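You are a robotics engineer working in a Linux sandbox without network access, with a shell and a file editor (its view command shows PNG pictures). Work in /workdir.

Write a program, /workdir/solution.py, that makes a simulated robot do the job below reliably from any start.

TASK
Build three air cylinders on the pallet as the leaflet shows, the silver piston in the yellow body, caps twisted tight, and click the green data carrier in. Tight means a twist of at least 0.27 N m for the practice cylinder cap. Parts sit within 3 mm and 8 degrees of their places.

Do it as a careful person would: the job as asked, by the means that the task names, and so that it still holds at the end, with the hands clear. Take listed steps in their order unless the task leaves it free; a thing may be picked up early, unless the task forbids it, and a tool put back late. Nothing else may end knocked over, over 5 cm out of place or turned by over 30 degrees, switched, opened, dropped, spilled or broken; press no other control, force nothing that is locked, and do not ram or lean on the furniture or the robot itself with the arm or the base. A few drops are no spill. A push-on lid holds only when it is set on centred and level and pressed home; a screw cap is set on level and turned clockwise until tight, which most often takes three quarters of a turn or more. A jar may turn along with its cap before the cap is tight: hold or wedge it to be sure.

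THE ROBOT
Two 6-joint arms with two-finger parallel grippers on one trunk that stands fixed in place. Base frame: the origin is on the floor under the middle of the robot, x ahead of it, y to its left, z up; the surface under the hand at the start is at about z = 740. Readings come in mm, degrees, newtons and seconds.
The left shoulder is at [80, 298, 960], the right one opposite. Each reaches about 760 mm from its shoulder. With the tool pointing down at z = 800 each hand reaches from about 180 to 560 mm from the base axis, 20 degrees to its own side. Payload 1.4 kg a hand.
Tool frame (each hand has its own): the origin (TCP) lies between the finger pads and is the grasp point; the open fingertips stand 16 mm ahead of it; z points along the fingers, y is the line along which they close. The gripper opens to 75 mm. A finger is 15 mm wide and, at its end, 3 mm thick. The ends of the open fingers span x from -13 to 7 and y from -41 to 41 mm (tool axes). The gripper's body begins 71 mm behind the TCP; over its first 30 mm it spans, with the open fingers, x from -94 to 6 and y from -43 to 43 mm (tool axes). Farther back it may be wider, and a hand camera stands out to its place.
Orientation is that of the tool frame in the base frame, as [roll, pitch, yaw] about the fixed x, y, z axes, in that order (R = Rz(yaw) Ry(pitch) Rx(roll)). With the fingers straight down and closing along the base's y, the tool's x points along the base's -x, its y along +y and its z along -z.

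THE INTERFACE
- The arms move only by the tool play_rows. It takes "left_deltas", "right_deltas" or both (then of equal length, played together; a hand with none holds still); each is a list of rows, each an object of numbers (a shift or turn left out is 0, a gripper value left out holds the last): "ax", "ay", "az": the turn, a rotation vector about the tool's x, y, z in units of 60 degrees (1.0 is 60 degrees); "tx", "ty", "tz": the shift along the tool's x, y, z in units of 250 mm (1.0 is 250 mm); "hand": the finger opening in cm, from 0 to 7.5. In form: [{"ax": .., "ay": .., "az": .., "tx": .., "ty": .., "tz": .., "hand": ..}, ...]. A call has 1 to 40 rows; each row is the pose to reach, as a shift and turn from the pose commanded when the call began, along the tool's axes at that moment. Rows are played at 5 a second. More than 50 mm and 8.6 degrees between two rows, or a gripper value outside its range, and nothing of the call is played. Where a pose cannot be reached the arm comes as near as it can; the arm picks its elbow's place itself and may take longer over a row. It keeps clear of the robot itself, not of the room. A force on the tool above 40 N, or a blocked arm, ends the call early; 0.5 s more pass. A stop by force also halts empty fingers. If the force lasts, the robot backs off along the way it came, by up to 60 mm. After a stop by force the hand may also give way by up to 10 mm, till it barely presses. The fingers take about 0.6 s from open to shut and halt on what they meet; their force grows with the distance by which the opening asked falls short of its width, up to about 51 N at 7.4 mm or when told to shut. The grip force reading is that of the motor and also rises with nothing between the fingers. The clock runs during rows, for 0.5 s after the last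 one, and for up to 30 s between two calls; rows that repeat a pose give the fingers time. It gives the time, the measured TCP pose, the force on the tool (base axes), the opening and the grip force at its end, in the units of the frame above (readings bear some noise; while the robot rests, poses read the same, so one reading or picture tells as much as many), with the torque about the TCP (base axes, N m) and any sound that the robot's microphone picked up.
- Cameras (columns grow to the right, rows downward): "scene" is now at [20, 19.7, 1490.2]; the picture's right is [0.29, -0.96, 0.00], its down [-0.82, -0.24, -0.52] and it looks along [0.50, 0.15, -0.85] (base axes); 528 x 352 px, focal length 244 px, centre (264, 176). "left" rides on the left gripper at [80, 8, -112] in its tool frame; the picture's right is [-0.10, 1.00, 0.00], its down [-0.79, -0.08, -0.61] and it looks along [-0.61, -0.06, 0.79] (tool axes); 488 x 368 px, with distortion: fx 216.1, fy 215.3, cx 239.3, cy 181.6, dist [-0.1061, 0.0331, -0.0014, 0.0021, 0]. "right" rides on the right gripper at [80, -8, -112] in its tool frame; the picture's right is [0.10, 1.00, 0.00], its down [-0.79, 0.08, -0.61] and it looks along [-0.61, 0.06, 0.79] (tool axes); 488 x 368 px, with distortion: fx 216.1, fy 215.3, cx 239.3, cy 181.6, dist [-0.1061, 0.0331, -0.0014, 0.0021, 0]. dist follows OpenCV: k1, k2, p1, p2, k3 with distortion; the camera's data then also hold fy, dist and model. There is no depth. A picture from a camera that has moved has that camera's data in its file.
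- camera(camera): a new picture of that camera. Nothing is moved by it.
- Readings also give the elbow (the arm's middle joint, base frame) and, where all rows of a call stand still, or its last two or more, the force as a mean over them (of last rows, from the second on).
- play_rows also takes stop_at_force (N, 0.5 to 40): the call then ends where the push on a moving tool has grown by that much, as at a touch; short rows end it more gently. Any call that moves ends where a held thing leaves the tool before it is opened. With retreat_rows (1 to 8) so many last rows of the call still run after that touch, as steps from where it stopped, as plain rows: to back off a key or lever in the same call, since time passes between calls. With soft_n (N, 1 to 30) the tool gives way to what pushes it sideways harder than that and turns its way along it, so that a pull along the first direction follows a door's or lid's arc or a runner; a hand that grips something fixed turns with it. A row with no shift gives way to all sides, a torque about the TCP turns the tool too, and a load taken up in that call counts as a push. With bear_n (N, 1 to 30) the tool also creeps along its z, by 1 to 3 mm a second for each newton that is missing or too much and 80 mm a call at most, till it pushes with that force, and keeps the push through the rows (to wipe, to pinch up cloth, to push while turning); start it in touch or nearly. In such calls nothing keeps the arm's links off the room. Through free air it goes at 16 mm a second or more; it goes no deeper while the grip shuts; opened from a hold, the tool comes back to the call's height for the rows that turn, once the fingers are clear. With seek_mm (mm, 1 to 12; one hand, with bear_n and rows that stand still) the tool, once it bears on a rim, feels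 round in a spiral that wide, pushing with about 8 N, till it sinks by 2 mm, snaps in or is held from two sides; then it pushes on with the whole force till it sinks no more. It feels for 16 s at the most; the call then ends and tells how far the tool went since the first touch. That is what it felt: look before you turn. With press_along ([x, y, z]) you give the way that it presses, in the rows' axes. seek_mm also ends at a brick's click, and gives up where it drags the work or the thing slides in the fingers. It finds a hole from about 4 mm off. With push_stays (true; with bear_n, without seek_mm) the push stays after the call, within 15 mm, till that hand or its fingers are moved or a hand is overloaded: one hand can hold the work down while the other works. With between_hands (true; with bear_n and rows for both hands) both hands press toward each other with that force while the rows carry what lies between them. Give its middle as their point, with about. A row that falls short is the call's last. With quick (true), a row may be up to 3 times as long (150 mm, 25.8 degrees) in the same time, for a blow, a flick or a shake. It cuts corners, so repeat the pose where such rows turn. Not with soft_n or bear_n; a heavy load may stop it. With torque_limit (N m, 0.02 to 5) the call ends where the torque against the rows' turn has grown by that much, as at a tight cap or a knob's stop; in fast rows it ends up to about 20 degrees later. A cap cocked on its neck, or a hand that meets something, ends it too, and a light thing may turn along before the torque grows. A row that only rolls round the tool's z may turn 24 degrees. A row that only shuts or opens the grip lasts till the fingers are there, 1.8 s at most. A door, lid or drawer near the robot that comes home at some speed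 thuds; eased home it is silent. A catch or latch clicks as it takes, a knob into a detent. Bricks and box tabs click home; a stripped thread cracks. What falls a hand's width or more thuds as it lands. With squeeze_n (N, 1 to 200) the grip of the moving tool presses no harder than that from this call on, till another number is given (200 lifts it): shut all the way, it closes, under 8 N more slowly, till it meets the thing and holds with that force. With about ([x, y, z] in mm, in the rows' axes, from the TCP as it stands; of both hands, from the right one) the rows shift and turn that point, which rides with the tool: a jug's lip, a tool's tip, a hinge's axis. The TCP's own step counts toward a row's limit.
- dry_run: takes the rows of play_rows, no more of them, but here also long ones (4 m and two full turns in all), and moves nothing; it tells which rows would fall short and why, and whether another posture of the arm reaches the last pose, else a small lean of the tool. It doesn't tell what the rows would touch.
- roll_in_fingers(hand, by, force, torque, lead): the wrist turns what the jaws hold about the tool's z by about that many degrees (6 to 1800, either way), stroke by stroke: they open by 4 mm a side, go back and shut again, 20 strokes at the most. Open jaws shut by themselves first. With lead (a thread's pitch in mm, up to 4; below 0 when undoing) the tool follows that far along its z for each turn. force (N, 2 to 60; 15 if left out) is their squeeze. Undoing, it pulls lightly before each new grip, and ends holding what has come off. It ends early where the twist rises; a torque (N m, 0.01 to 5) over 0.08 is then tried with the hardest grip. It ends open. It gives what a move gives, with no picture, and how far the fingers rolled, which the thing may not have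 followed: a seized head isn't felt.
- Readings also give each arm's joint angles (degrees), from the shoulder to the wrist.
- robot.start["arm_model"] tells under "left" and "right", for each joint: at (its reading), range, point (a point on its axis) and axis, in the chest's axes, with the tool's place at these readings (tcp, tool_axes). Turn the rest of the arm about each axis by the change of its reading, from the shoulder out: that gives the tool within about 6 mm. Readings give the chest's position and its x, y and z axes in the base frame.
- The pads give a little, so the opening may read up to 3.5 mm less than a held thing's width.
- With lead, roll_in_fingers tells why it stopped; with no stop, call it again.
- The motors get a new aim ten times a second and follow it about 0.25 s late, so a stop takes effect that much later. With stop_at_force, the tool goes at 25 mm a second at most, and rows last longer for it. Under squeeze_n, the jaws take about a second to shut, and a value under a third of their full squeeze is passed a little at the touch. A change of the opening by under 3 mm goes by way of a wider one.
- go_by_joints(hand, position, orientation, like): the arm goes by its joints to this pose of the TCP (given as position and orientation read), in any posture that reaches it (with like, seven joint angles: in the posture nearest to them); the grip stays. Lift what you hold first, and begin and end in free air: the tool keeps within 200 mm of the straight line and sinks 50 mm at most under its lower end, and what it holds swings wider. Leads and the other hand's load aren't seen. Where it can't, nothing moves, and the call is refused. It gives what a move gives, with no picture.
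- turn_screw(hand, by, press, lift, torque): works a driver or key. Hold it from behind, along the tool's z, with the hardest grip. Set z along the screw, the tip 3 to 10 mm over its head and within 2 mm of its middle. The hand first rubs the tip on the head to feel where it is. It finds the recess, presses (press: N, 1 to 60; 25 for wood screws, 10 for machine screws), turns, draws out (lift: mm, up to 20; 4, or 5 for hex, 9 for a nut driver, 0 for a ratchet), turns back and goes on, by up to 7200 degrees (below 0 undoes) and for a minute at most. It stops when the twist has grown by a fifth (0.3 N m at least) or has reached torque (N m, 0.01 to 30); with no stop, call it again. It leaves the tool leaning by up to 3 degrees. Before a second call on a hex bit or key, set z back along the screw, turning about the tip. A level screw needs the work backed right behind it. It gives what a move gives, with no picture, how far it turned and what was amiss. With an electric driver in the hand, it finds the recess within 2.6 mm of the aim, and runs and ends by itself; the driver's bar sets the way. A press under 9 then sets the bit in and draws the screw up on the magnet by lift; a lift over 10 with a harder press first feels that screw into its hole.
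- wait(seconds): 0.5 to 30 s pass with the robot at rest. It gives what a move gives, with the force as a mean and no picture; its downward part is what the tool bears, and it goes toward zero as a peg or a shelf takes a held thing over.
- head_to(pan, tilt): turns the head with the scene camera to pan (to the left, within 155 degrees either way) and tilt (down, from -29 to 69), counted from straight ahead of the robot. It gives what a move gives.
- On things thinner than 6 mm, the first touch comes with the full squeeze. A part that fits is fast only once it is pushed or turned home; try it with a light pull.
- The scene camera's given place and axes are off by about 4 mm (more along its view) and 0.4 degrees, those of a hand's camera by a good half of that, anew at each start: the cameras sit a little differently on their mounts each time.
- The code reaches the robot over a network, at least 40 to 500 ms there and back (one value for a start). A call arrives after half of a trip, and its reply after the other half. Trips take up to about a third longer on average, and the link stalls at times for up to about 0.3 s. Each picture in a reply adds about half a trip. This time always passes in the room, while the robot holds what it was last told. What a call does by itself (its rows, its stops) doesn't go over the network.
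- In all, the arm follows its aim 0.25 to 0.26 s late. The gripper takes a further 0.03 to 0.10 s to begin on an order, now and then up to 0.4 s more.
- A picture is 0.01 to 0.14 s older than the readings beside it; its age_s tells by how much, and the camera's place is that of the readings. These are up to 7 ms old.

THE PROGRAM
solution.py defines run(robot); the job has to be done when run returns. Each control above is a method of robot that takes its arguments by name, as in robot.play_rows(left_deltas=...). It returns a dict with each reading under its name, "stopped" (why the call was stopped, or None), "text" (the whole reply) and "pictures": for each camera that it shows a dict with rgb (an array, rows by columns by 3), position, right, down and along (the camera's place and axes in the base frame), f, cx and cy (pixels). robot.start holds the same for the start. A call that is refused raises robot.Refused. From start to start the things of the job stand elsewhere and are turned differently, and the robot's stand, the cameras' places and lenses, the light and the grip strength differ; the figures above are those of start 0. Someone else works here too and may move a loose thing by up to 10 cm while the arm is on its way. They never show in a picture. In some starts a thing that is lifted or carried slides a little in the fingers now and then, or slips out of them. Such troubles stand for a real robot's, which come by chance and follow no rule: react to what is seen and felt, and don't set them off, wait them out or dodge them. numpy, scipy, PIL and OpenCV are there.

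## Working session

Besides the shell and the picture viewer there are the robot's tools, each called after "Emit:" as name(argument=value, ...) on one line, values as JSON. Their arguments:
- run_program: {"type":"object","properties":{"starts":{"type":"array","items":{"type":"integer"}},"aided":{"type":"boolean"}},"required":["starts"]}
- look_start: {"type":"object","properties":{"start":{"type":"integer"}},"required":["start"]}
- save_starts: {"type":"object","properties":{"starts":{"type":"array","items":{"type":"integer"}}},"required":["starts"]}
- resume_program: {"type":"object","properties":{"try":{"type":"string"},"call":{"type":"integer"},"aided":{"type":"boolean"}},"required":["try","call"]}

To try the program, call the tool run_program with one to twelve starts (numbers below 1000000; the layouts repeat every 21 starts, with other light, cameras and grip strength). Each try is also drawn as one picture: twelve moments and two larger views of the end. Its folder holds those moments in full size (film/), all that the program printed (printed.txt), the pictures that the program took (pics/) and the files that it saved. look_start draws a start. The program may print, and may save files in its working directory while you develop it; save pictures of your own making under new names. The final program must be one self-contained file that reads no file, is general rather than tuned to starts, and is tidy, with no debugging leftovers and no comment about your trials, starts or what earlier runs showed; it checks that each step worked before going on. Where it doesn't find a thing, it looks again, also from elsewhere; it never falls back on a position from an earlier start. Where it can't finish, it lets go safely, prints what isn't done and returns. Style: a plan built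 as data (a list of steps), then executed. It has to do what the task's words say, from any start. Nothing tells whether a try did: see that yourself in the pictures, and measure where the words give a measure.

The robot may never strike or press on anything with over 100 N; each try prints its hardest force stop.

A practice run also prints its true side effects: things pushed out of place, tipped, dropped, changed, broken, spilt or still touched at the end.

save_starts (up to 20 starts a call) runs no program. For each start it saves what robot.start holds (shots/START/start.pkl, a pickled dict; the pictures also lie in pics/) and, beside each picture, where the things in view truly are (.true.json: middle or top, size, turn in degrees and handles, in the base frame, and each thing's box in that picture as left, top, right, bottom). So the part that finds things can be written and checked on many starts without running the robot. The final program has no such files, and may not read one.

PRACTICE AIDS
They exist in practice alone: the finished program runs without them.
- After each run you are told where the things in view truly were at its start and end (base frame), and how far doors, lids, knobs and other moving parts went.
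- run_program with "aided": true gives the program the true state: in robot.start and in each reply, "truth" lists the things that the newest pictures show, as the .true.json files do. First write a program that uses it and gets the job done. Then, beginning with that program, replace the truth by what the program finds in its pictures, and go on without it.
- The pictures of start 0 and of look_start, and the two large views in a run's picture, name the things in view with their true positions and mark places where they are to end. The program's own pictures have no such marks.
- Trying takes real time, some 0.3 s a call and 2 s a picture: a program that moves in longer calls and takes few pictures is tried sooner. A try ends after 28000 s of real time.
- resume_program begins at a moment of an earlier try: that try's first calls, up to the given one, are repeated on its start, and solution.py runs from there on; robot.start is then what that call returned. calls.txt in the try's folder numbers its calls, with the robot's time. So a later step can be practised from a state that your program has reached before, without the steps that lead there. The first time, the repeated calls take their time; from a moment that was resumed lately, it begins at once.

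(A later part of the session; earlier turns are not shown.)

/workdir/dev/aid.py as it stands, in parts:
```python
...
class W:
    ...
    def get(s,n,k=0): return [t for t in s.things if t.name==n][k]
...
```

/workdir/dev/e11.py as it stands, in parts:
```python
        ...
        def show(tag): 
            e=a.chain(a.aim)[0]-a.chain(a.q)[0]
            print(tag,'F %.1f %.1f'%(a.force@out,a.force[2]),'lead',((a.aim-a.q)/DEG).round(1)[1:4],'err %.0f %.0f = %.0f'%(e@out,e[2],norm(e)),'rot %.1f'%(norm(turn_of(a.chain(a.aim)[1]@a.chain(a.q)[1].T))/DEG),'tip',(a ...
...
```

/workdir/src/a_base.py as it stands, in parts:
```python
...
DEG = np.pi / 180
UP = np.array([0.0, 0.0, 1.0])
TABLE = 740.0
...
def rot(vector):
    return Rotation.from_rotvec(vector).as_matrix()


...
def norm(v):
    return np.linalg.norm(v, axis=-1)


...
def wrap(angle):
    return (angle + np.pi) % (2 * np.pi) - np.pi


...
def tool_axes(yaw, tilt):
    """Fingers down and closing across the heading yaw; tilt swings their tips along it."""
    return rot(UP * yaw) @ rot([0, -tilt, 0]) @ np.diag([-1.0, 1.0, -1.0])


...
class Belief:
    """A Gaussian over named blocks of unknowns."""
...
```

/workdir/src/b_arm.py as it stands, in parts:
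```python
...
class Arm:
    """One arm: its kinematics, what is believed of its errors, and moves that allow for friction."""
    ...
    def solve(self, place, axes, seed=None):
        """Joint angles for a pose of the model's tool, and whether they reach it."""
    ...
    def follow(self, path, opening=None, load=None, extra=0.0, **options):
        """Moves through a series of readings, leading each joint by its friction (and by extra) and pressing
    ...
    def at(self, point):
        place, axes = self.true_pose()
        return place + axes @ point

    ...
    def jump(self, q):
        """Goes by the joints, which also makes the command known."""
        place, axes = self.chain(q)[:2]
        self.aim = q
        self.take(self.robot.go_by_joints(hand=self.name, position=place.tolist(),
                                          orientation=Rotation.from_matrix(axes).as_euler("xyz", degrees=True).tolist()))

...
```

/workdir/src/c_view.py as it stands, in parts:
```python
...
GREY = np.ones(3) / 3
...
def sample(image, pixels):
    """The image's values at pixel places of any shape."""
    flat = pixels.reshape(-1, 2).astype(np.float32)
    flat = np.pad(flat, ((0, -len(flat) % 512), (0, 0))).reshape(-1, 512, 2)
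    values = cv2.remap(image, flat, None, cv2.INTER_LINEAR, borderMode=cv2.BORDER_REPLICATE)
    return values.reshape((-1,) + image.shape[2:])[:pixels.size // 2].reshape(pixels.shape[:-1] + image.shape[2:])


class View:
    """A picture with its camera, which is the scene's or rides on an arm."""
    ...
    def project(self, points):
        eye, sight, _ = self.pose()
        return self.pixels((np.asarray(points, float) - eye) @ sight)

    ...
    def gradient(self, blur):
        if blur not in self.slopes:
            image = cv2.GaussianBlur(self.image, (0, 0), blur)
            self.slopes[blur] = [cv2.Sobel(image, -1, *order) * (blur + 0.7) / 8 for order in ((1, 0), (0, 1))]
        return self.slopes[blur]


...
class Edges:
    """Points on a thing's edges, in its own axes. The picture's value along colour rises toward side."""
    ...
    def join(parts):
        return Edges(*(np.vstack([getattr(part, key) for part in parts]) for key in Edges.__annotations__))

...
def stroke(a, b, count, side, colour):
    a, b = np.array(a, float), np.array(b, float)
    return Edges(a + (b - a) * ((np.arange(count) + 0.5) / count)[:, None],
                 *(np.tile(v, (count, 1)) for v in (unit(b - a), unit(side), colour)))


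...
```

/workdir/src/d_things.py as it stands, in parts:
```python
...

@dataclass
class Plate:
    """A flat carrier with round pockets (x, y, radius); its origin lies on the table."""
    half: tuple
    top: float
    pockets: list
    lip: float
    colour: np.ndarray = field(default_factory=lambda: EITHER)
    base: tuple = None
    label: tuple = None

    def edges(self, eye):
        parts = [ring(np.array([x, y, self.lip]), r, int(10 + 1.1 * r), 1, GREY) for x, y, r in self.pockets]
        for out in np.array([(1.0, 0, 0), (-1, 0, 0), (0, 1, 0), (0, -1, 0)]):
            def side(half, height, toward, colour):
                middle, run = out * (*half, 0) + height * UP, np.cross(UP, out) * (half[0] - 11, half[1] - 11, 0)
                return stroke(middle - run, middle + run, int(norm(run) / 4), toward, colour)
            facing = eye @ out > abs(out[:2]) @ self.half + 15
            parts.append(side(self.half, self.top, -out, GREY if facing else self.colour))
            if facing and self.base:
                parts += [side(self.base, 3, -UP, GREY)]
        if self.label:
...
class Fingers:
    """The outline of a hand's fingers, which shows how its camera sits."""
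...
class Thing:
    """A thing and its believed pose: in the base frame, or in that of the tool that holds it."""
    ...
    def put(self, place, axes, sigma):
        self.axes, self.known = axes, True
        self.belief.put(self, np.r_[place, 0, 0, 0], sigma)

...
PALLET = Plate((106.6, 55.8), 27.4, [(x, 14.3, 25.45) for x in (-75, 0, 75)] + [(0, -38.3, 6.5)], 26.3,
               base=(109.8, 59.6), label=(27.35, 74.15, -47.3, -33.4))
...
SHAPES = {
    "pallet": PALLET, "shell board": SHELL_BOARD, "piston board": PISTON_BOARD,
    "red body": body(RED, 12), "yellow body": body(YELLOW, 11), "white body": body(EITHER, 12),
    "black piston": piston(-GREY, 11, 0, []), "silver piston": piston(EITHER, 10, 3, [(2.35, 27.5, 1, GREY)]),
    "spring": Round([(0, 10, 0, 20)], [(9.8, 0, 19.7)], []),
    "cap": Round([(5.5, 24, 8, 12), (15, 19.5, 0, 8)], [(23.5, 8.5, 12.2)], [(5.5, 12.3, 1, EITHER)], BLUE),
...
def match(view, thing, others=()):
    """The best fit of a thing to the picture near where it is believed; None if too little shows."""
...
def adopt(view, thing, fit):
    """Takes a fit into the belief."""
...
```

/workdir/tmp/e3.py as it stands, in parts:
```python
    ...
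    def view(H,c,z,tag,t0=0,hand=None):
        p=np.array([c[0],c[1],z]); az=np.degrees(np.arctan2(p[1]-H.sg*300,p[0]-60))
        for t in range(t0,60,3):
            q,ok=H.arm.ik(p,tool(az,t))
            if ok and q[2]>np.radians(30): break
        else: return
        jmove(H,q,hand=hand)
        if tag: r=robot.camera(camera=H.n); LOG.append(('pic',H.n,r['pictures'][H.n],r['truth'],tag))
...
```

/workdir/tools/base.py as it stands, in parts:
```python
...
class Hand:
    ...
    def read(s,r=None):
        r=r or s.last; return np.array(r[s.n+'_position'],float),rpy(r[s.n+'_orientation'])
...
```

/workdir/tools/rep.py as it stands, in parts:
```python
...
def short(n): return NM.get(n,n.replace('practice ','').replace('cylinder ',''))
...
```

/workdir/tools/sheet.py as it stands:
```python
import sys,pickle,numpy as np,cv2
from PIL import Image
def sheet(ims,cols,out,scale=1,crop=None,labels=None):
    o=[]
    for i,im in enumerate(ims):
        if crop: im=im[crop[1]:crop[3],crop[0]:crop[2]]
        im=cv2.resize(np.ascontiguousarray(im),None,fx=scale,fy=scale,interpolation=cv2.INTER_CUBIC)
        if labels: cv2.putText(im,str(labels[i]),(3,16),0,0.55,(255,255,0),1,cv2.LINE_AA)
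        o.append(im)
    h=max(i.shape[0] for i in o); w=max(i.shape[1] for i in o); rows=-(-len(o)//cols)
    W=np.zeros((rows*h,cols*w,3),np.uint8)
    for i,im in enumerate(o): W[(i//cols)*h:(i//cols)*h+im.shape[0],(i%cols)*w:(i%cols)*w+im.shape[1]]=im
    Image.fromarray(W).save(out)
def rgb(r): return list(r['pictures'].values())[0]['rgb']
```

Emit:
run_program(starts=[42,43,44,45,46,47,48,49,50,51,52], aided=true)

```text
start 42: the program ran to its end; ended at 36 s after 34 calls; force stops 1, the hardest at 40 N; side effects: none; picture: runs/026_start42/film.png
truly, at the start (base frame, mm): practice pallet middle [490.0, 135.0, 754.0], turned -90.0 degrees; red practice cylinder body middle [558.0, 531.0, 755.0], turned -24.0 degrees; black practice piston middle [477.0, -264.0, 754.0], turned -2.0 degrees; practice spring middle [374.0, 209.0, 750.0], turned -38.0 degrees; yellow practice cylinder body middle [393.0, 520.0, 755.0], turned -164.0 degrees; silver practice piston middle [608.0, 6.0, 754.0], turned -43.0 degrees; practice spring middle [584.0, 194.0, 750.0], turned 44.0 degrees; white practice cylinder body middle [389.0, 378.0, 755.0], turned 120.0 degrees; black practice piston middle [402.0, -17.0, 754.0], turned 133.0 degrees; practice spring middle [361.0, -37.0, 750.0], turned 171.0 degrees; practice cylinder cap middle [552.0, 385.0, 768.0], turned -90.0 degrees; practice cylinder cap middle [552.0, 309.0, 768.0], turned -90.0 degrees; data carrier middle [361.0, 157.0, 750.0], turned 161.0 degrees; cylinder shell board middle [510.0, 385.0, 753.0], turned -90.0 degrees; piston and spring board middle [519.0, -116.0, 747.0], turned -88.0 degrees
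truly, at the end (base frame, mm): practice pallet middle [490.0, 135.0, 754.0], turned -90.0 degrees; red practice cylinder body middle [558.0, 531.0, 755.0], turned -24.0 degrees; black practice piston middle [477.0, -264.0, 754.0], turned -2.0 degrees; yellow practice cylinder body middle [393.0, 520.0, 755.0], turned -164.0 degrees; silver practice piston middle [608.0, 6.0, 754.0], turned -43.0 degrees; white practice cylinder body middle [389.0, 378.0, 755.0], turned 120.0 degrees; black practice piston middle [402.0, -17.0, 754.0], turned 133.0 degrees; practice cylinder cap middle [552.0, 461.0, 768.0], turned -90.0 degrees; practice cylinder cap middle [552.0, 385.0, 768.0], turned -90.0 degrees; practice cylinder cap middle [552.0, 309.0, 768.0], turned -90.0 degrees; data carrier middle [361.0, 157.0, 750.0], turned 161.0 degrees; cylinder shell board middle [510.0, 385.0, 753.0], turned -90.0 degrees
no left 470 -23
no left 470 0
no left 470 24
no left 470 47
no right 470 -24
no right 470 0
no right 470 24
calls 35 cpu 0

start 43: the program ran to its end; ended at 40 s after 34 calls; force stops 0; side effects: none; picture: runs/026_start43/film.png
truly, at the start (base frame, mm): practice pallet middle [471.0, 92.0, 754.0], turned -179.0 degrees; red practice cylinder body middle [577.0, -66.0, 755.0], turned 17.0 degrees; black practice piston middle [637.0, 79.0, 754.0], turned 161.0 degrees; practice spring middle [495.0, -319.0, 750.0], turned -42.0 degrees; yellow practice cylinder body middle [553.0, 456.0, 755.0], turned -88.0 degrees; silver practice piston middle [469.0, -174.0, 754.0], turned 178.0 degrees; practice spring middle [424.0, -238.0, 750.0], turned 128.0 degrees; white practice cylinder body middle [443.0, 355.0, 755.0],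 turned 20.0 degrees; black practice piston middle [626.0, 144.0, 754.0], turned -5.0 degrees; practice spring middle [421.0, -183.0, 750.0], turned 140.0 degrees; practice cylinder cap middle [615.0, 379.0, 768.0], turned -86.0 degrees; practice cylinder cap middle [621.0, 303.0, 768.0], turned -86.0 degrees; practice cylinder cap middle [627.0, 228.0, 768.0], turned -86.0 degrees; data carrier middle [496.0, -90.0, 750.0], turned -71.0 degrees; piston and spring board middle [560.0, -205.0, 747.0], turned -90.0 degrees; cylinder shell board middle [579.0, 300.0, 753.0], turned -86.0 degrees
truly, at the end (base frame, mm): practice pallet middle [471.0, 92.0, 754.0], turned -179.0 degrees; red practice cylinder body middle [577.0, -66.0, 755.0], turned 17.0 degrees; black practice piston middle [637.0, 79.0, 754.0], turned 161.0 degrees; practice spring middle [495.0, -319.0, 750.0], turned -42.0 degrees; yellow practice cylinder body middle [553.0, 456.0, 755.0], turned -88.0 degrees; silver practice piston middle [469.0, -174.0, 754.0], turned 178.0 degrees; practice spring middle [424.0, -238.0, 750.0], turned 128.0 degrees; white practice cylinder body middle [443.0, 355.0, 755.0], turned 20.0 degrees; black practice piston middle [626.0, 144.0, 754.0], turned -5.0 degrees; practice spring middle [421.0, -183.0, 750.0], turned 140.0 degrees; practice cylinder cap middle [615.0, 379.0, 768.0], turned -86.0 degrees; practice cylinder cap middle [621.0, 303.0, 768.0], turned -86.0 degrees; practice cylinder cap middle [627.0, 228.0, 768.0], turned -86.0 degrees; data carrier middle [496.0, -90.0, 750.0], turned -71.0 degrees
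no left 470 -23
no left 470 0
no left 470 24
no left 470 47
no right 470 -24
no right 470 0
no right 470 24
calls 35 cpu 0

start 44: the program ran to its end; ended at 39 s after 34 calls; force stops 0; side effects: none; picture: runs/026_start44/film.png
truly, at the start (base frame, mm): practice pallet middle [446.0, -11.0, 754.0], turned -178.0 degrees; red practice cylinder body middle [623.0, 42.0, 755.0], turned 170.0 degrees; black practice piston middle [429.0, -108.0, 754.0], turned 69.0 degrees; practice spring middle [415.0, -286.0, 750.0], turned -20.0 degrees; yellow practice cylinder body middle [401.0, 400.0, 755.0], turned -178.0 degrees; practice spring middle [613.0, -68.0, 750.0], turned -16.0 degrees; white practice cylinder body middle [489.0, 276.0, 766.0], turned 11.0 degrees; black practice piston middle [483.0, 88.0, 754.0], turned -21.0 degrees; practice spring middle [572.0, -130.0, 750.0], turned -21.0 degrees; practice cylinder cap middle [556.0, 367.0, 768.0], turned -79.0 degrees; practice cylinder cap middle [571.0, 292.0, 768.0], turned -79.0 degrees; practice cylinder cap middle [586.0, 218.0, 768.0], turned -79.0 degrees; data carrier middle [463.0, -386.0, 750.0], turned -32.0 degrees; piston and spring board middle [560.0, -255.0, 747.0], turned -90.0 degrees; cylinder shell board middle [530.0, 284.0, 753.0], turned -79.0 degrees
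truly, at the end (base frame, mm): practice pallet middle [446.0, -11.0, 754.0], turned -178.0 degrees; red practice cylinder body middle [623.0, 42.0, 755.0], turned 170.0 degrees; black practice piston middle [429.0, -108.0, 754.0], turned 69.0 degrees; practice spring middle [415.0, -286.0, 750.0], turned -20.0 degrees; yellow practice cylinder body middle [401.0, 400.0, 755.0], turned -178.0 degrees; silver practice piston middle [662.0, -337.0, 754.0], turned -118.0 degrees; white practice cylinder body middle [489.0, 276.0, 766.0], turned 11.0 degrees; practice cylinder cap middle [556.0, 367.0, 768.0], turned -79.0 degrees; practice cylinder cap middle [571.0, 292.0, 768.0], turned -79.0 degrees; practice cylinder cap middle [586.0, 218.0, 768.0], turned -79.0 degrees; data carrier middle [463.0, -386.0, 750.0], turned -32.0 degrees; cylinder shell board middle [530.0, 284.0, 753.0], turned -79.0 degrees
no left 470 -23
no left 470 0
no left 470 24
no left 470 47
no right 470 -24
no right 470 0
no right 470 24
calls 35 cpu 0

start 45: the program ran to its end; ended at 50 s after 34 calls; force stops 0; side effects: none; picture: runs/026_start45/film.png
truly, at the start (base frame, mm): practice pallet middle [493.0, 73.0, 754.0], turned -90.0 degrees; red practice cylinder body middle [570.0, 502.0, 755.0], turned 139.0 degrees; black practice piston middle [402.0, -234.0, 754.0], turned -65.0 degrees; practice spring middle [516.0, -306.0, 750.0], turned 23.0 degrees; yellow practice cylinder body middle [390.0, 423.0, 755.0], turned 60.0 degrees; silver practice piston middle [635.0, -163.0, 754.0], turned 60.0 degrees; practice spring middle [370.0, -15.0, 750.0], turned 28.0 degrees; practice spring middle [393.0, 70.0, 750.0], turned 173.0 degrees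; practice cylinder cap middle [558.0, 416.0, 768.0], turned -89.0 degrees; practice cylinder cap middle [562.0, 264.0, 768.0], turned -89.0 degrees; data carrier middle [604.0, -205.0, 750.0], turned -91.0 degrees; cylinder shell board middle [518.0, 339.0, 753.0], turned -89.0 degrees; air cylinder leaflet middle [729.0, 80.0, 873.0], turned -87.0 degrees; piston and spring board middle [510.0, -155.0, 747.0], turned -90.0 degrees
truly, at the end (base frame, mm): practice pallet middle [493.0, 73.0, 754.0], turned -90.0 degrees; red practice cylinder body middle [570.0, 502.0, 755.0], turned 139.0 degrees; black practice piston middle [402.0, -234.0, 754.0], turned -65.0 degrees; practice spring middle [516.0, -306.0, 750.0], turned 23.0 degrees; yellow practice cylinder body middle [390.0, 423.0, 755.0], turned 60.0 degrees; silver practice piston middle [635.0, -163.0, 754.0], turned 60.0 degrees; white practice cylinder body middle [658.0, 376.0, 755.0], turned 46.0 degrees; black practice piston middle [444.0, -280.0, 754.0], turned 72.0 degrees; practice cylinder cap middle [558.0, 416.0, 768.0], turned -89.0 degrees; practice cylinder cap middle [560.0, 340.0, 768.0], turned -89.0 degrees; practice cylinder cap middle [562.0, 264.0, 768.0], turned -89.0 degrees; data carrier middle [604.0, -205.0, 750.0], turned -91.0 degrees; cylinder shell board middle [518.0, 339.0, 753.0], turned -89.0 degrees
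no left 470 -23
no left 470 0
no left 470 24
no left 470 47
no right 470 -24
no right 470 0
no right 470 24
calls 35 cpu 0

start 46: the program ran to its end; ended at 36 s after 34 calls; force stops 0; side effects: none; picture: runs/026_start46/film.png
truly, at the start (base frame, mm): practice pallet middle [491.0, 125.0, 754.0], turned -86.0 degrees; red practice cylinder body middle [646.0, 397.0, 755.0], turned -117.0 degrees; black practice piston middle [370.0, -29.0, 754.0], turned 172.0 degrees; practice spring middle [568.0, -247.0, 750.0], turned -79.0 degrees; yellow practice cylinder body middle [375.0, 381.0, 755.0], turned -122.0 degrees; silver practice piston middle [434.0, -228.0, 754.0], turned 151.0 degrees; practice spring middle [388.0, 175.0, 750.0], turned -126.0 degrees; white practice cylinder body middle [486.0, 520.0, 755.0], turned -178.0 degrees; black practice piston middle [598.0, 28.0, 754.0], turned -16.0 degrees; practice spring middle [613.0, -171.0, 750.0], turned 91.0 degrees; practice cylinder cap middle [579.0, 457.0, 768.0], turned -92.0 degrees; practice cylinder cap middle [577.0, 381.0, 768.0], turned -92.0 degrees; practice cylinder cap middle [575.0, 305.0, 768.0], turned -92.0 degrees; data carrier middle [374.0, 117.0, 750.0], turned 138.0 degrees; piston and spring board middle [491.0, -110.0, 747.0], turned -88.0 degrees; cylinder shell board middle [535.0, 382.0, 753.0], turned -92.0 degrees
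truly, at the end (base frame, mm): practice pallet middle [491.0, 125.0, 754.0], turned -86.0 degrees; red practice cylinder body middle [646.0, 397.0, 755.0], turned -117.0 degrees; black practice piston middle [370.0, -29.0, 754.0], turned 172.0 degrees; practice spring middle [568.0, -247.0, 750.0], turned -79.0 degrees; yellow practice cylinder body middle [375.0, 381.0, 755.0], turned -122.0 degrees; silver practice piston middle [434.0, -228.0, 754.0], turned 151.0 degrees; white practice cylinder body middle [486.0, 520.0, 755.0], turned -178.0 degrees; black practice piston middle [598.0, 28.0, 754.0], turned -16.0 degrees; practice spring middle [613.0, -171.0, 750.0], turned 91.0 degrees; practice cylinder cap middle [579.0, 457.0, 768.0], turned -92.0 degrees; practice cylinder cap middle [577.0, 381.0, 768.0], turned -92.0 degrees; practice cylinder cap middle [575.0, 305.0, 768.0], turned -92.0 degrees; data carrier middle [374.0, 117.0, 750.0], turned 138.0 degrees; cylinder shell board middle [535.0, 382.0, 753.0], turned -92.0 degrees
no left 470 -23
no left 470 0
no left 470 24
no left 470 47
no right 470 -24
no right 470 0
no right 470 24
calls 35 cpu 0

start 47: the program ran to its end; ended at 36 s after 34 calls; force stops 1, the hardest at 40 N; side effects: none; picture: runs/026_start47/film.png
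truly, at the start (base frame, mm): practice pallet middle [503.0, 45.0, 754.0], turned -89.0 degrees; red practice cylinder body middle [468.0, 209.0, 766.0], turned 0.0 degrees; black practice piston middle [418.0, -172.0, 754.0], turned -67.0 degrees; practice spring middle [614.0, -134.0, 750.0], turned -55.0 degrees; yellow practice cylinder body middle [368.0, 365.0, 755.0], turned 64.0 degrees; silver practice piston middle [601.0, -212.0, 754.0], turned -19.0 degrees; practice spring middle [608.0, 8.0, 750.0], turned -50.0 degrees; white practice cylinder body middle [439.0, 453.0, 755.0], turned 39.0 degrees; black practice piston middle [639.0, -222.0, 754.0], turned 179.0 degrees; practice spring middle [452.0, -322.0, 750.0], turned -47.0 degrees; practice cylinder cap middle [552.0, 361.0, 768.0], turned -90.0 degrees; practice cylinder cap middle [552.0, 285.0, 768.0], turned -90.0 degrees; practice cylinder cap middle [552.0, 209.0, 768.0], turned -90.0 degrees; data carrier middle [383.0, -70.0, 750.0], turned -20.0 degrees; piston and spring board middle [510.0, -205.0, 747.0], turned -90.0 degrees; cylinder shell board middle [510.0, 285.0, 753.0], turned -90.0 degrees
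truly, at the end (base frame, mm): practice pallet middle [503.0, 45.0, 754.0], turned -89.0 degrees; red practice cylinder body middle [468.0, 209.0, 766.0], turned 0.0 degrees; black practice piston middle [418.0, -172.0, 754.0], turned -67.0 degrees; yellow practice cylinder body middle [368.0, 365.0, 755.0], turned 64.0 degrees; silver practice piston middle [601.0, -212.0, 754.0], turned -19.0 degrees; white practice cylinder body middle [439.0, 453.0, 755.0], turned 39.0 degrees; black practice piston middle [639.0, -222.0, 754.0], turned 179.0 degrees; practice spring middle [452.0, -322.0, 750.0], turned -47.0 degrees; practice cylinder cap middle [552.0, 361.0, 768.0], turned -90.0 degrees; practice cylinder cap middle [552.0, 285.0, 768.0], turned -90.0 degrees; practice cylinder cap middle [552.0, 209.0, 768.0], turned -90.0 degrees; data carrier middle [383.0, -70.0, 750.0], turned -20.0 degrees; cylinder shell board middle [510.0, 285.0, 753.0], turned -90.0 degrees; piston and spring board middle [510.0, -205.0, 747.0], turned -90.0 degrees
no left 470 -23
no left 470 0
no left 470 24
no left 470 47
no right 470 -24
no right 470 0
no right 470 24
calls 35 cpu 0

start 48: the program ran to its end; ended at 51 s after 34 calls; force stops 0; side effects: none; picture: runs/026_start48/film.png
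truly, at the start (base frame, mm): practice pallet middle [532.0, 77.0, 754.0], turned 4.0 degrees; red practice cylinder body middle [509.0, 191.0, 755.0], turned 12.0 degrees; black practice piston middle [442.0, -163.0, 754.0], turned 178.0 degrees; practice spring middle [430.0, -99.0, 750.0], turned 91.0 degrees; yellow practice cylinder body middle [616.0, 495.0, 755.0], turned 13.0 degrees; silver practice piston middle [596.0, -291.0, 754.0], turned -66.0 degrees; practice spring middle [443.0, -250.0, 750.0], turned 69.0 degrees; white practice cylinder body middle [417.0, 254.0, 755.0], turned -3.0 degrees; black practice piston middle [418.0, -123.0, 754.0], turned -20.0 degrees; practice spring middle [433.0, -294.0, 750.0], turned -1.0 degrees; practice cylinder cap middle [602.0, 411.0, 768.0], turned -90.0 degrees; practice cylinder cap middle [602.0, 335.0, 768.0], turned -90.0 degrees; practice cylinder cap middle [602.0, 259.0, 768.0], turned -90.0 degrees; data carrier middle [674.0, -214.0, 750.0], turned 75.0 degrees; piston and spring board middle [560.0, -155.0, 747.0], turned -90.0 degrees; cylinder shell board middle [560.0, 335.0, 753.0], turned -90.0 degrees
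truly, at the end (base frame, mm): practice pallet middle [532.0, 77.0, 754.0], turned 4.0 degrees; red practice cylinder body middle [509.0, 191.0, 755.0], turned 12.0 degrees; black practice piston middle [442.0, -163.0, 754.0], turned 178.0 degrees; yellow practice cylinder body middle [616.0, 495.0, 755.0], turned 13.0 degrees; silver practice piston middle [596.0, -291.0, 754.0], turned -66.0 degrees; practice spring middle [443.0, -250.0, 750.0], turned 69.0 degrees; white practice cylinder body middle [417.0, 254.0, 755.0], turned -3.0 degrees; black practice piston middle [418.0, -123.0, 754.0], turned -20.0 degrees; practice spring middle [433.0, -294.0, 750.0], turned -1.0 degrees; practice cylinder cap middle [602.0, 411.0, 768.0], turned -90.0 degrees; practice cylinder cap middle [602.0, 335.0, 768.0], turned -90.0 degrees; practice cylinder cap middle [602.0, 259.0, 768.0], turned -90.0 degrees; data carrier middle [674.0, -214.0, 750.0], turned 75.0 degrees; cylinder shell board middle [560.0, 335.0, 753.0], turned -90.0 degrees
no left 470 -23
no left 470 0
no left 470 24
no left 470 47
no right 470 -24
no right 470 0
no right 470 24
calls 35 cpu 0

start 49: the program ran to its end; ended at 35 s after 34 calls; force stops 0; side effects: none; picture: runs/026_start49/film.png
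truly, at the start (base frame, mm): practice pallet middle [370.0, 96.0, 754.0], turned 177.0 degrees; red practice cylinder body middle [366.0, 298.0, 755.0], turned 46.0 degrees; black practice piston middle [616.0, 50.0, 754.0], turned -87.0 degrees; practice spring middle [378.0, -106.0, 750.0], turned 88.0 degrees; yellow practice cylinder body middle [648.0, 431.0, 755.0], turned -134.0 degrees; silver practice piston middle [515.0, 69.0, 754.0], turned 172.0 degrees; practice spring middle [613.0, 198.0, 750.0], turned -172.0 degrees; white practice cylinder body middle [595.0, 528.0, 755.0], turned -100.0 degrees; black practice piston middle [401.0, -148.0, 754.0], turned -48.0 degrees; practice spring middle [419.0, -41.0, 750.0], turned 151.0 degrees; practice cylinder cap middle [554.0, 452.0, 768.0], turned -91.0 degrees; practice cylinder cap middle [553.0, 376.0, 768.0], turned -91.0 degrees; practice cylinder cap middle [551.0, 300.0, 768.0], turned -91.0 degrees; data carrier middle [563.0, 130.0, 750.0], turned -112.0 degrees; cylinder shell board middle [511.0, 377.0, 753.0], turned -91.0 degrees; piston and spring board middle [510.0, -105.0, 747.0], turned -90.0 degrees
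truly, at the end (base frame, mm): practice pallet middle [370.0, 96.0, 754.0], turned 177.0 degrees; red practice cylinder body middle [366.0, 298.0, 755.0], turned 46.0 degrees; black practice piston middle [616.0, 50.0, 754.0], turned -87.0 degrees; yellow practice cylinder body middle [648.0, 431.0, 755.0], turned -134.0 degrees; silver practice piston middle [515.0, 69.0, 754.0], turned 172.0 degrees; white practice cylinder body middle [595.0, 528.0, 755.0], turned -100.0 degrees; black practice piston middle [401.0, -148.0, 754.0], turned -48.0 degrees; practice cylinder cap middle [554.0, 452.0, 768.0], turned -91.0 degrees; practice cylinder cap middle [553.0, 376.0, 768.0], turned -91.0 degrees; practice cylinder cap middle [551.0, 300.0, 768.0], turned -91.0 degrees; data carrier middle [563.0, 130.0, 750.0], turned -112.0 degrees; cylinder shell board middle [511.0, 377.0, 753.0], turned -91.0 degrees
no left 470 -23
no left 470 0
no left 470 24
no left 470 47
no right 470 -24
no right 470 0
no right 470 24
calls 35 cpu 0

start 50: the program ran to its end; ended at 36 s after 34 calls; force stops 0; side effects: none; picture: runs/026_start50/film.png
truly, at the start (base frame, mm): practice pallet middle [470.0, 75.0, 754.0], turned 176.0 degrees; red practice cylinder body middle [649.0, 341.0, 755.0], turned -34.0 degrees; black practice piston middle [444.0, -297.0, 754.0], turned 18.0 degrees; practice spring middle [617.0, 19.0, 750.0], turned -72.0 degrees; yellow practice cylinder body middle [370.0, 302.0, 755.0], turned -178.0 degrees; silver practice piston middle [360.0, -66.0, 754.0], turned 44.0 degrees; practice spring middle [512.0, -348.0, 750.0], turned -100.0 degrees; white practice cylinder body middle [371.0, 228.0, 755.0],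 turned -37.0 degrees; black practice piston middle [401.0, -108.0, 754.0], turned -22.0 degrees; practice spring middle [558.0, -335.0, 750.0], turned 25.0 degrees; practice cylinder cap middle [584.0, 387.0, 768.0], turned -97.0 degrees; practice cylinder cap middle [575.0, 312.0, 768.0], turned -97.0 degrees; practice cylinder cap middle [566.0, 236.0, 768.0], turned -97.0 degrees; data carrier middle [461.0, -360.0, 750.0], turned -104.0 degrees; cylinder shell board middle [533.0, 317.0, 753.0], turned -97.0 degrees
truly, at the end (base frame, mm): practice pallet middle [470.0, 75.0, 754.0], turned 176.0 degrees; red practice cylinder body middle [649.0, 341.0, 755.0], turned -34.0 degrees; black practice piston middle [444.0, -297.0, 754.0], turned 18.0 degrees; yellow practice cylinder body middle [370.0, 302.0, 755.0], turned -178.0 degrees; practice spring middle [512.0, -348.0, 750.0], turned -100.0 degrees; white practice cylinder body middle [371.0, 228.0, 755.0], turned -37.0 degrees; black practice piston middle [401.0, -108.0, 754.0], turned -22.0 degrees; practice spring middle [558.0, -335.0, 750.0], turned 25.0 degrees; practice cylinder cap middle [584.0, 387.0, 768.0], turned -97.0 degrees; practice cylinder cap middle [575.0, 312.0, 768.0], turned -97.0 degrees; practice cylinder cap middle [566.0, 236.0, 768.0], turned -97.0 degrees; data carrier middle [461.0, -360.0, 750.0], turned -104.0 degrees; cylinder shell board middle [533.0, 317.0, 753.0], turned -97.0 degrees
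no left 470 -23
no left 470 0
no left 470 24
no left 470 47
no right 470 -24
no right 470 0
no right 470 24
calls 35 cpu 0

start 51: the program ran to its end; ended at 40 s after 34 calls; force stops 0; side effects: none; picture: runs/026_start51/film.png
truly, at the start (base frame, mm): practice pallet middle [419.0, 70.0, 754.0], turned 2.0 degrees; red practice cylinder body middle [650.0, 338.0, 755.0], turned 4.0 degrees; black practice piston middle [413.0, -269.0, 754.0], turned 46.0 degrees; practice spring middle [378.0, -34.0, 750.0], turned -33.0 degrees; yellow practice cylinder body middle [379.0, 232.0, 755.0], turned -159.0 degrees; silver practice piston middle [632.0, -158.0, 754.0], turned -6.0 degrees; practice spring middle [612.0, -195.0, 750.0], turned 4.0 degrees; white practice cylinder body middle [597.0, 163.0, 755.0], turned 91.0 degrees; black practice piston middle [612.0, -57.0, 754.0], turned -90.0 degrees; practice cylinder cap middle [560.0, 410.0, 768.0], turned -89.0 degrees; practice cylinder cap middle [561.0, 334.0, 768.0], turned -89.0 degrees; practice cylinder cap middle [562.0, 258.0, 768.0], turned -89.0 degrees; data carrier middle [391.0, -74.0, 750.0], turned 168.0 degrees; piston and spring board middle [510.0, -155.0, 747.0], turned -90.0 degrees; cylinder shell board middle [519.0, 333.0, 753.0], turned -89.0 degrees
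truly, at the end (base frame, mm): practice pallet middle [419.0, 70.0, 754.0], turned 2.0 degrees; red practice cylinder body middle [650.0, 338.0, 755.0], turned 4.0 degrees; black practice piston middle [413.0, -269.0, 754.0], turned 46.0 degrees; yellow practice cylinder body middle [379.0, 232.0, 755.0], turned -159.0 degrees; practice spring middle [612.0, -195.0, 750.0], turned 4.0 degrees; white practice cylinder body middle [597.0, 163.0, 755.0], turned 91.0 degrees; practice spring middle [577.0, -284.0, 750.0], turned 165.0 degrees; practice cylinder cap middle [560.0, 410.0, 768.0], turned -89.0 degrees; practice cylinder cap middle [561.0, 334.0, 768.0], turned -89.0 degrees; practice cylinder cap middle [562.0, 258.0, 768.0], turned -89.0 degrees; cylinder shell board middle [519.0, 333.0, 753.0], turned -89.0 degrees
no left 470 -23
no left 470 0
no left 470 24
no left 470 47
no right 470 -24
no right 470 0
no right 470 24
calls 35 cpu 0

start 52: the program ran to its end; ended at 40 s after 34 calls; force stops 0; side effects: none; picture: runs/026_start52/film.png
truly, at the start (base frame, mm): practice pallet middle [490.0, 137.0, 754.0], turned -96.0 degrees; red practice cylinder body middle [370.0, 250.0, 755.0], turned 58.0 degrees; black practice piston middle [449.0, -258.0, 754.0], turned 142.0 degrees; practice spring middle [372.0, -189.0, 750.0], turned 148.0 degrees; yellow practice cylinder body middle [411.0, 545.0, 755.0], turned -164.0 degrees; silver practice piston middle [404.0, -95.0, 754.0], turned -96.0 degrees; practice spring middle [530.0, -228.0, 750.0], turned -121.0 degrees; white practice cylinder body middle [404.0, 376.0, 755.0], turned 132.0 degrees; black practice piston middle [609.0, -192.0, 754.0], turned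 5.0 degrees; practice spring middle [363.0, -52.0, 750.0], turned -7.0 degrees; practice cylinder cap middle [558.0, 495.0, 768.0], turned -90.0 degrees; practice cylinder cap middle [558.0, 419.0, 768.0], turned -90.0 degrees; practice cylinder cap middle [558.0, 343.0, 768.0], turned -90.0 degrees; data carrier middle [615.0, 110.0, 750.0], turned 122.0 degrees; piston and spring board middle [510.0, -105.0, 747.0], turned -90.0 degrees; cylinder shell board middle [516.0, 419.0, 753.0], turned -90.0 degrees
truly, at the end (base frame, mm): practice pallet middle [490.0, 137.0, 754.0], turned -96.0 degrees; red practice cylinder body middle [370.0, 250.0, 755.0], turned 58.0 degrees; black practice piston middle [449.0, -258.0, 754.0], turned 142.0 degrees; practice spring middle [372.0, -189.0, 750.0], turned 148.0 degrees; yellow practice cylinder body middle [411.0, 545.0, 755.0], turned -164.0 degrees; practice spring middle [530.0, -228.0, 750.0], turned -121.0 degrees; white practice cylinder body middle [404.0, 376.0, 755.0], turned 132.0 degrees; black practice piston middle [609.0, -192.0, 754.0], turned 5.0 degrees; practice cylinder cap middle [558.0, 495.0, 768.0], turned -90.0 degrees; practice cylinder cap middle [558.0, 419.0, 768.0], turned -90.0 degrees; practice cylinder cap middle [558.0, 343.0, 768.0], turned -90.0 degrees; cylinder shell board middle [516.0, 419.0, 753.0], turned -90.0 degrees
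no left 470 -23
no left 470 0
no left 470 24
no left 470 47
no right 470 -24
no right 470 0
no right 470 24
calls 35 cpu 0
```

```bash
cd /workdir && python - <<'E'
import pickle
for s in (42,47):
    L=pickle.load(open(f'runs/026_start{s}/log.pkl','rb'))
    for i,(n,k,r) in enumerate(L):
        if isinstance(r,dict) and r.get('stopped'):
            h='left' if 'left_deltas' in k else 'right'
            print(s,i,n,h,r['stopped'][:200],r[h+'_position'],r[h+'_joint angles'],r[h+'_contact_force'])
r=L[0][2]; print(r['arm_model']['left']['range'])
E
python - <<'E'
import sys; sys.path.insert(0,'/workdir/tools')
from sheet import *
ims=[]
for s in range(42,53):
    L=pickle.load(open(f'/workdir/runs/026_start{s}/log.pkl','rb'))
    ims.append([r['pictures']['scene']['rgb'] for n,k,r in L if n=='camera'and k['camera']=='scene'][0])
sheet(ims[:9],3,'/workdir/tmp/a.png',scale=1.2,crop=(70,20,430,240))
E
```

```text
42 17 play_rows left stopped in row 2 (left hand): the force on the tool passed its limit at 40 N (the readings are from after the stop); the commanded pose is now the measured one [579.0, 322.9, 877.6] [-2.5, 66.1, 0.0, 25.2, 75.5, 90.0, -0.1] [0.6, 0.3, -2.1]
47 30 play_rows right stopped in row 6 (right hand): the force on the tool passed its limit at 40 N (the readings are from after the stop); the commanded pose is now the measured one [589.7, -301.7, 867.1] [-0.3, 69.6, 0.0, 20.6, 75.3, 89.9, 0.3] [-28.0, 0.5, -6.3]
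[[-148.0, 173.0], [-88.0, 118.0], [0.0, 0.0], [2.0, 175.0], [-88.0, 88.0], [2.0, 178.0], [-118.0, 118.0]]
```

View /workdir/tmp/a.png

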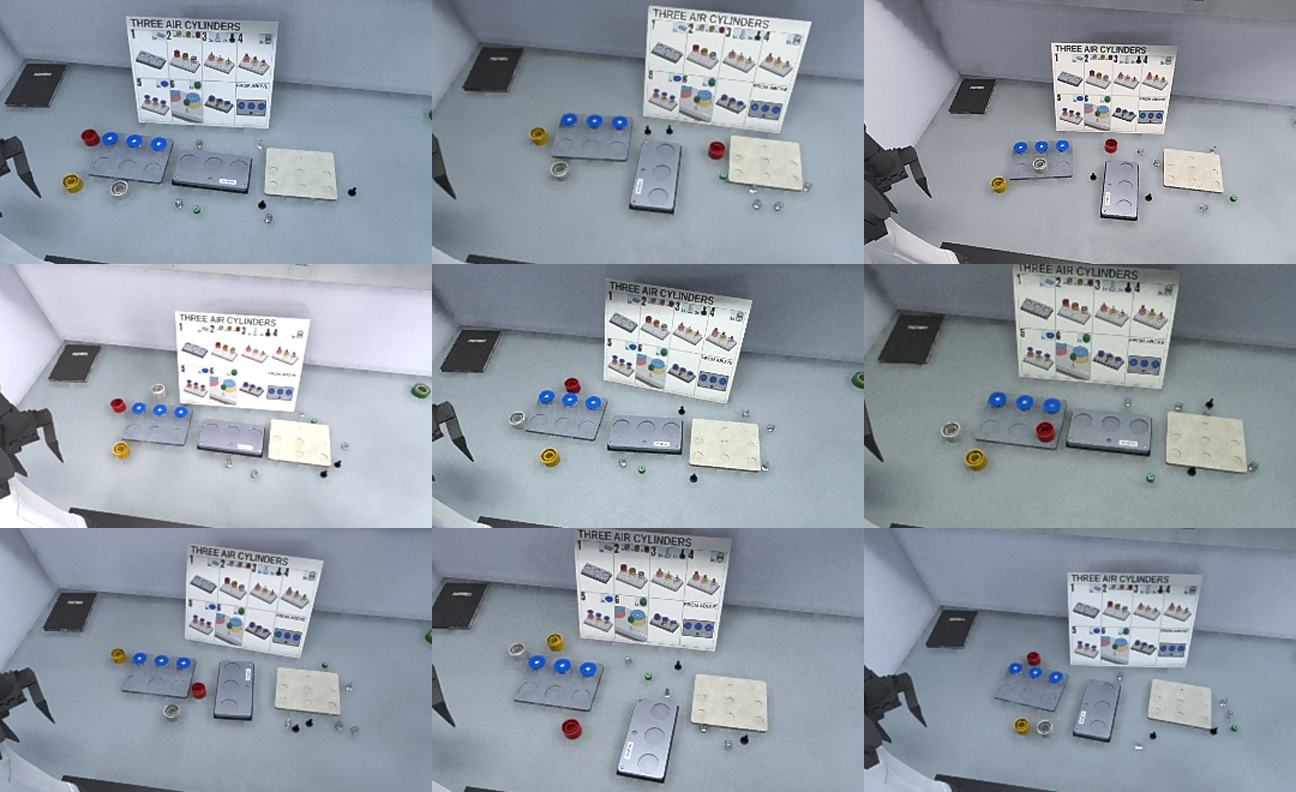

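```bash
cd /workdir && python - <<'E'
import re
s=open('src/d_things.py').read()
s=s.replace('''@dataclass
class Round:''','''@dataclass
class Leaflet:
    """A folded card that stands on its foot line and leans back toward its y axis."""
    half: float = 210.0
    back: float = 60.0
    top: float = 265.0
    lip: float = 0.0
    radius: float = 250.0

    def edges(self, eye):
        corners = np.array([(-self.half, 0, 0), (self.half, 0, 0), (self.half, self.back, self.top), (-self.half, self.back, self.top)])
        return Edges.join([stroke(a, b, 50, corners.mean(0) - (a + b) / 2, GREY)
                           for a, b in zip(corners, np.roll(corners, -1, 0))])

    def contains(self, points, margin=0.0):
        x, y, z = np.moveaxis(points, -1, 0)
        return (abs(x) < self.half + margin) & (y > z * self.back / self.top - margin) & (y < 150) & (z < self.top + margin)


@dataclass
class Round:''')
s=s.replace('''    "pallet": PALLET, "shell''','''    "leaflet": Leaflet(), "pallet": PALLET, "shell''')
open('src/d_things.py','w').write(s)
E
cat > src/e_find.py <<'E'

# ---------------------------------------------------------------- finding things

AREA = (270, 780), (-520, 740)


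def from_above(view, height, step):
    """A grid of places on a level plane over the table, their pixels, and which of them show."""
    grid = np.stack(np.meshgrid(*(np.arange(*span, step) for span in AREA), [TABLE + height], indexing="ij"), -1)[:, :, 0]
    pixels = view.project(grid)
    return grid, pixels, sample(view.hidden, pixels) < 0.1


def likely_poses(view, shape, count=6, step=3.0):
    """Places and axes at which the level edges of a big thing agree best with the picture."""
    grid, pixels, shows = from_above(view, shape.lip, step)
    image = cv2.GaussianBlur(sample(view.image, pixels), (0, 0), 0.8)
    slope = (np.gradient(image, axis=0) + 1j * np.gradient(image, axis=1)) * shows[..., None]
    fields = slope.mean(2) / (abs(slope.mean(2)) + 0.01), (slope ** 2).mean(2) / ((abs(slope) ** 2).mean(2) + 1e-4)
    size = 256, 512
    spectra = [np.fft.fft2(cv2.GaussianBlur(f.real, (0, 0), 0.7) + 1j * cv2.GaussianBlur(f.imag, (0, 0), 0.7), size)
               for f in fields]
    edges = shape.edges(1e4 * UP)
    edges = edges[abs(edges.points[:, 2] - shape.lip) < 3]
    signed, peaks = edges.colours.any(1), []
    for yaw in np.arange(0, 360, 3) * DEG:
        points, normals = ((v[:, 0] + 1j * v[:, 1]) * np.exp(1j * yaw) for v in (edges.points, edges.sides))
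        total = 0
        for spectrum, weights in zip(spectra, (normals * signed, normals ** 2 * ~signed)):
            pattern = np.zeros(size, complex)
            np.add.at(pattern, (np.rint(points.real / step).astype(int), np.rint(points.imag / step).astype(int)), weights)
            total = total + spectrum * np.fft.fft2(pattern).conj()
        merit = np.fft.ifft2(total).real[:grid.shape[0], :grid.shape[1]]
        peaks.append((merit.max(), grid.reshape(-1, 3)[merit.argmax()] - shape.lip * UP, yaw))
    poses = []
    for _, place, yaw in sorted(peaks, key=lambda peak: -peak[0]):
        if all(norm(place - other) > 15 or abs(wrap(yaw - turn)) > 10 * DEG for other, turn in poses):
            poses.append((place, yaw))
    return [(place, rot(UP * yaw)) for place, yaw in poses[:count]]
E
cat > tools/off.py <<'E'
import sys,pickle,glob,time
sys.path.insert(0,'/workdir/tools')
from rep import *
for f in sorted(glob.glob('/workdir/src/[e-z]_*.py')): exec(compile(open(f).read(),f,'exec'))
class Replay:
    Refused=RuntimeError
    def __init__(s,path): s.L=pickle.load(open(path+'/log.pkl','rb')); s.start=s.L[0][2]; s.i=0
    def __getattr__(s,name):
        def call(**kw):
            s.i+=1; n,k,r=s.L[s.i]; assert n==name,(n,name,s.i); return r
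        return call
def truth_of(L):
    T={}
    for n,k,r in L:
        for t in r.get('truth',[]): T[short(t['name']),tuple(t['centre'])]=dict(t,name=short(t['name']).replace('air leaflet','leaflet'))
    return list(T.values())
def survey_views(path,B,arms,rb):
    park=lambda a:a.solve(np.array([230,a.side*480,960.]),tool_axes(a.side*40*DEG,0))[0]
    for a in arms.values(): a.jump(park(a))
    rb.head_to(); yield View(rb.camera()['pictures']['scene'],B)
    for h,hs in (('left',(35,12,-12,-35)),('right',(35,12,-12))):
        a=arms[h]
        for r,t,order in ((400,-5,hs),(530,18,hs[::-1])) if '025_' in path else ((350,-12,hs),(470,4,[x+12 for x in hs[::-1]] if h=='left' else (-24,0,24))):
            for hd in order:
                p=np.r_[a.points[0,:2]+r*np.array([np.cos(hd*DEG),np.sin(hd*DEG)]),880 if '025_' in path else 915]
                a.follow([a.solve(p,tool_axes(hd*DEG,t*DEG))[0]]); yield View(rb.camera()['pictures'][h],B,a)
        a.follow([park(a)])
def begin(path):
    rb=Replay(path); B=Belief(); arms={h:Arm(rb,B,h) for h in('left','right')}; B.put('scene',np.zeros(6),np.r_[4,4,4,[.4*DEG]*3])
    for h,a in arms.items():
        v=View(rb.start['pictures'][h],B,a); v.hidden*=0; F=Fingers(a); adopt(v,F,match(v,F))
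    return rb,B,arms,truth_of(rb.L)
RUNS=sorted(glob.glob('/workdir/runs/02[56]_*'))
E
cat > tmp/t1.py <<'E'
exec(open('/workdir/tools/off.py').read())
for path in RUNS[::1]:
    rb,B,arms,T=begin(path); v=next(survey_views(path,B,arms,rb)); o=''; t0=time.time()
    for n in ('leaflet','pallet','piston board','shell board'):
        tt=[t for t in T if t['name']==n][0]; th=Thing(B,n,SHAPES[n]); res=[]
        for p,A in likely_poses(v,th.shape):
            th.put(p,A,[15,15,0,0,0,2*DEG] if n=='leaflet' else [4,4,0,0,0,2*DEG]); f=match(v,th)
            if f: res.append((f.quality*np.sqrt(f.count),p,A,f))
        k=int(np.argmax([r[0] for r in res])); _,p,A,f=res[k]; yaw=np.arctan2(A[1,0],A[0,0])/DEG
        o+=' | %s k%d q%.2f d%s y%.0f'%(n[:3],k,f.quality,(p[:2]-tt['centre'][:2]).round(),wrap((yaw-tt['yaw'])*DEG)/DEG)
    print(path[-2:],o,'%.0fs'%(time.time()-t0))
print([t for t in T if t['name']=='leaflet'])
E
python tmp/t1.py
```

```text
22  | lea k0 q0.58 d[-80.  -5.] y1 | pal k0 q0.85 d[12.  3.] y-1 | pis k0 q0.73 d[13. -3.] y-0 | she k2 q0.64 d[ -90. -175.] y89 6s
23  | lea k2 q0.57 d[-55.  16.] y-12 | pal k0 q0.81 d[ 7. -2.] y1 | pis k0 q0.75 d[10. -4.] y-0 | she k1 q0.66 d[ -71. -270.] y82 7s
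25  | lea k3 q0.65 d[-56.  43.] y-11 | pal k0 q0.75 d[4. 0.] y-1 | pis k0 q0.74 d[4. 1.] y1 | she k0 q0.55 d[8. 4.] y-178 7s
27  | lea k0 q0.65 d[-83.   7.] y-1 | pal k0 q0.71 d[11. -3.] y-1 | pis k0 q0.67 d[13. -5.] y-0 | she k2 q0.62 d[  -5. -291.] y-87 6s
28  | lea k2 q0.67 d[-58.  -1.] y-9 | pal k0 q0.83 d[5. 2.] y0 | pis k0 q0.70 d[ 6. -1.] y-0 | she k2 q0.60 d[-127. -249.] y88 6s
36  | lea k4 q0.58 d[-62.  20.] y-11 | pal k0 q0.69 d[3. 3.] y1 | pis k0 q0.72 d[6. 1.] y-0 | she k0 q0.59 d[6. 8.] y179 6s
42  | lea k4 q0.64 d[-64.  23.] y-10 | pal k0 q0.78 d[2. 2.] y-0 | pis k0 q0.72 d[ 0. -2.] y1 | she k1 q0.54 d[93.  4.] y-3 5s
43  | lea k4 q0.54 d[-50.  28.] y-11 | pal k0 q0.82 d[9. 3.] y-1 | pis k0 q0.70 d[7. 0.] y-0 | she k2 q0.62 d[ -90. -175.] y86 4s
44  | lea k1 q0.60 d[-55.  16.] y-12 | pal k0 q0.73 d[10.  1.] y1 | pis k0 q0.72 d[ 7. -1.] y-0 | she k2 q0.61 d[ -68. -267.] y82 5s
45  | lea k5 q0.60 d[-93.  63.] y3 | pal k0 q0.66 d[ 5. 10.] y-0 | pis k0 q0.61 d[6. 7.] y-0 | she k0 q0.55 d[13. 17.] y-178 6s
46  | lea k4 q0.71 d[-56.  16.] y-8 | pal k0 q0.81 d[ 7. 12.] y-1 | pis k0 q0.76 d[7. 7.] y1 | she k1 q0.61 d[ -52. -248.] y-172 5s
47  | lea k4 q0.67 d[-48.  28.] y-11 | pal k0 q0.89 d[ 7. -1.] y-1 | pis k0 q0.72 d[ 9. -6.] y-0 | she k1 q0.66 d[9. 5.] y-0 6s
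48  | lea k4 q0.62 d[-77.  55.] y-4 | pal k0 q0.70 d[11.  3.] y2 | pis k0 q0.70 d[13.  1.] y-0 | she k1 q0.57 d[  -5. -285.] y-87 6s
49  | lea k2 q0.66 d[-61.  -1.] y-9 | pal k0 q0.88 d[2. 5.] y0 | pis k0 q0.75 d[3. 2.] y-0 | she k2 q0.62 d[-130. -249.] y88 7s
50  | lea k3 q0.59 d[-89. -33.] y6 | pal k0 q0.71 d[ 1. -4.] y1 | pis k0 q0.67 d[-2. -8.] y1 | she k2 q0.56 d[ -53. -219.] y94 8s
51  | lea k0 q0.62 d[-83.  19.] y-0 | pal k0 q0.78 d[13. 10.] y1 | pis k0 q0.73 d[15.  7.] y-0 | she k2 q0.67 d[ -78. -280.] y-88 7s
52  | lea k4 q0.62 d[-53.  35.] y-12 | pal k0 q0.72 d[8. 3.] y0 | pis k0 q0.69 d[ 9. -1.] y-0 | she k2 q0.56 d[ -33. -276.] y174 8s
[{'name': 'leaflet', 'centre': [782.0, 150.0, 873.0], 'size': [420.0, 193.0, 265.0], 'yaw': -87.0, 'tilt': 0, 'foot_top_z': [740.0, 1005.0]}]
```

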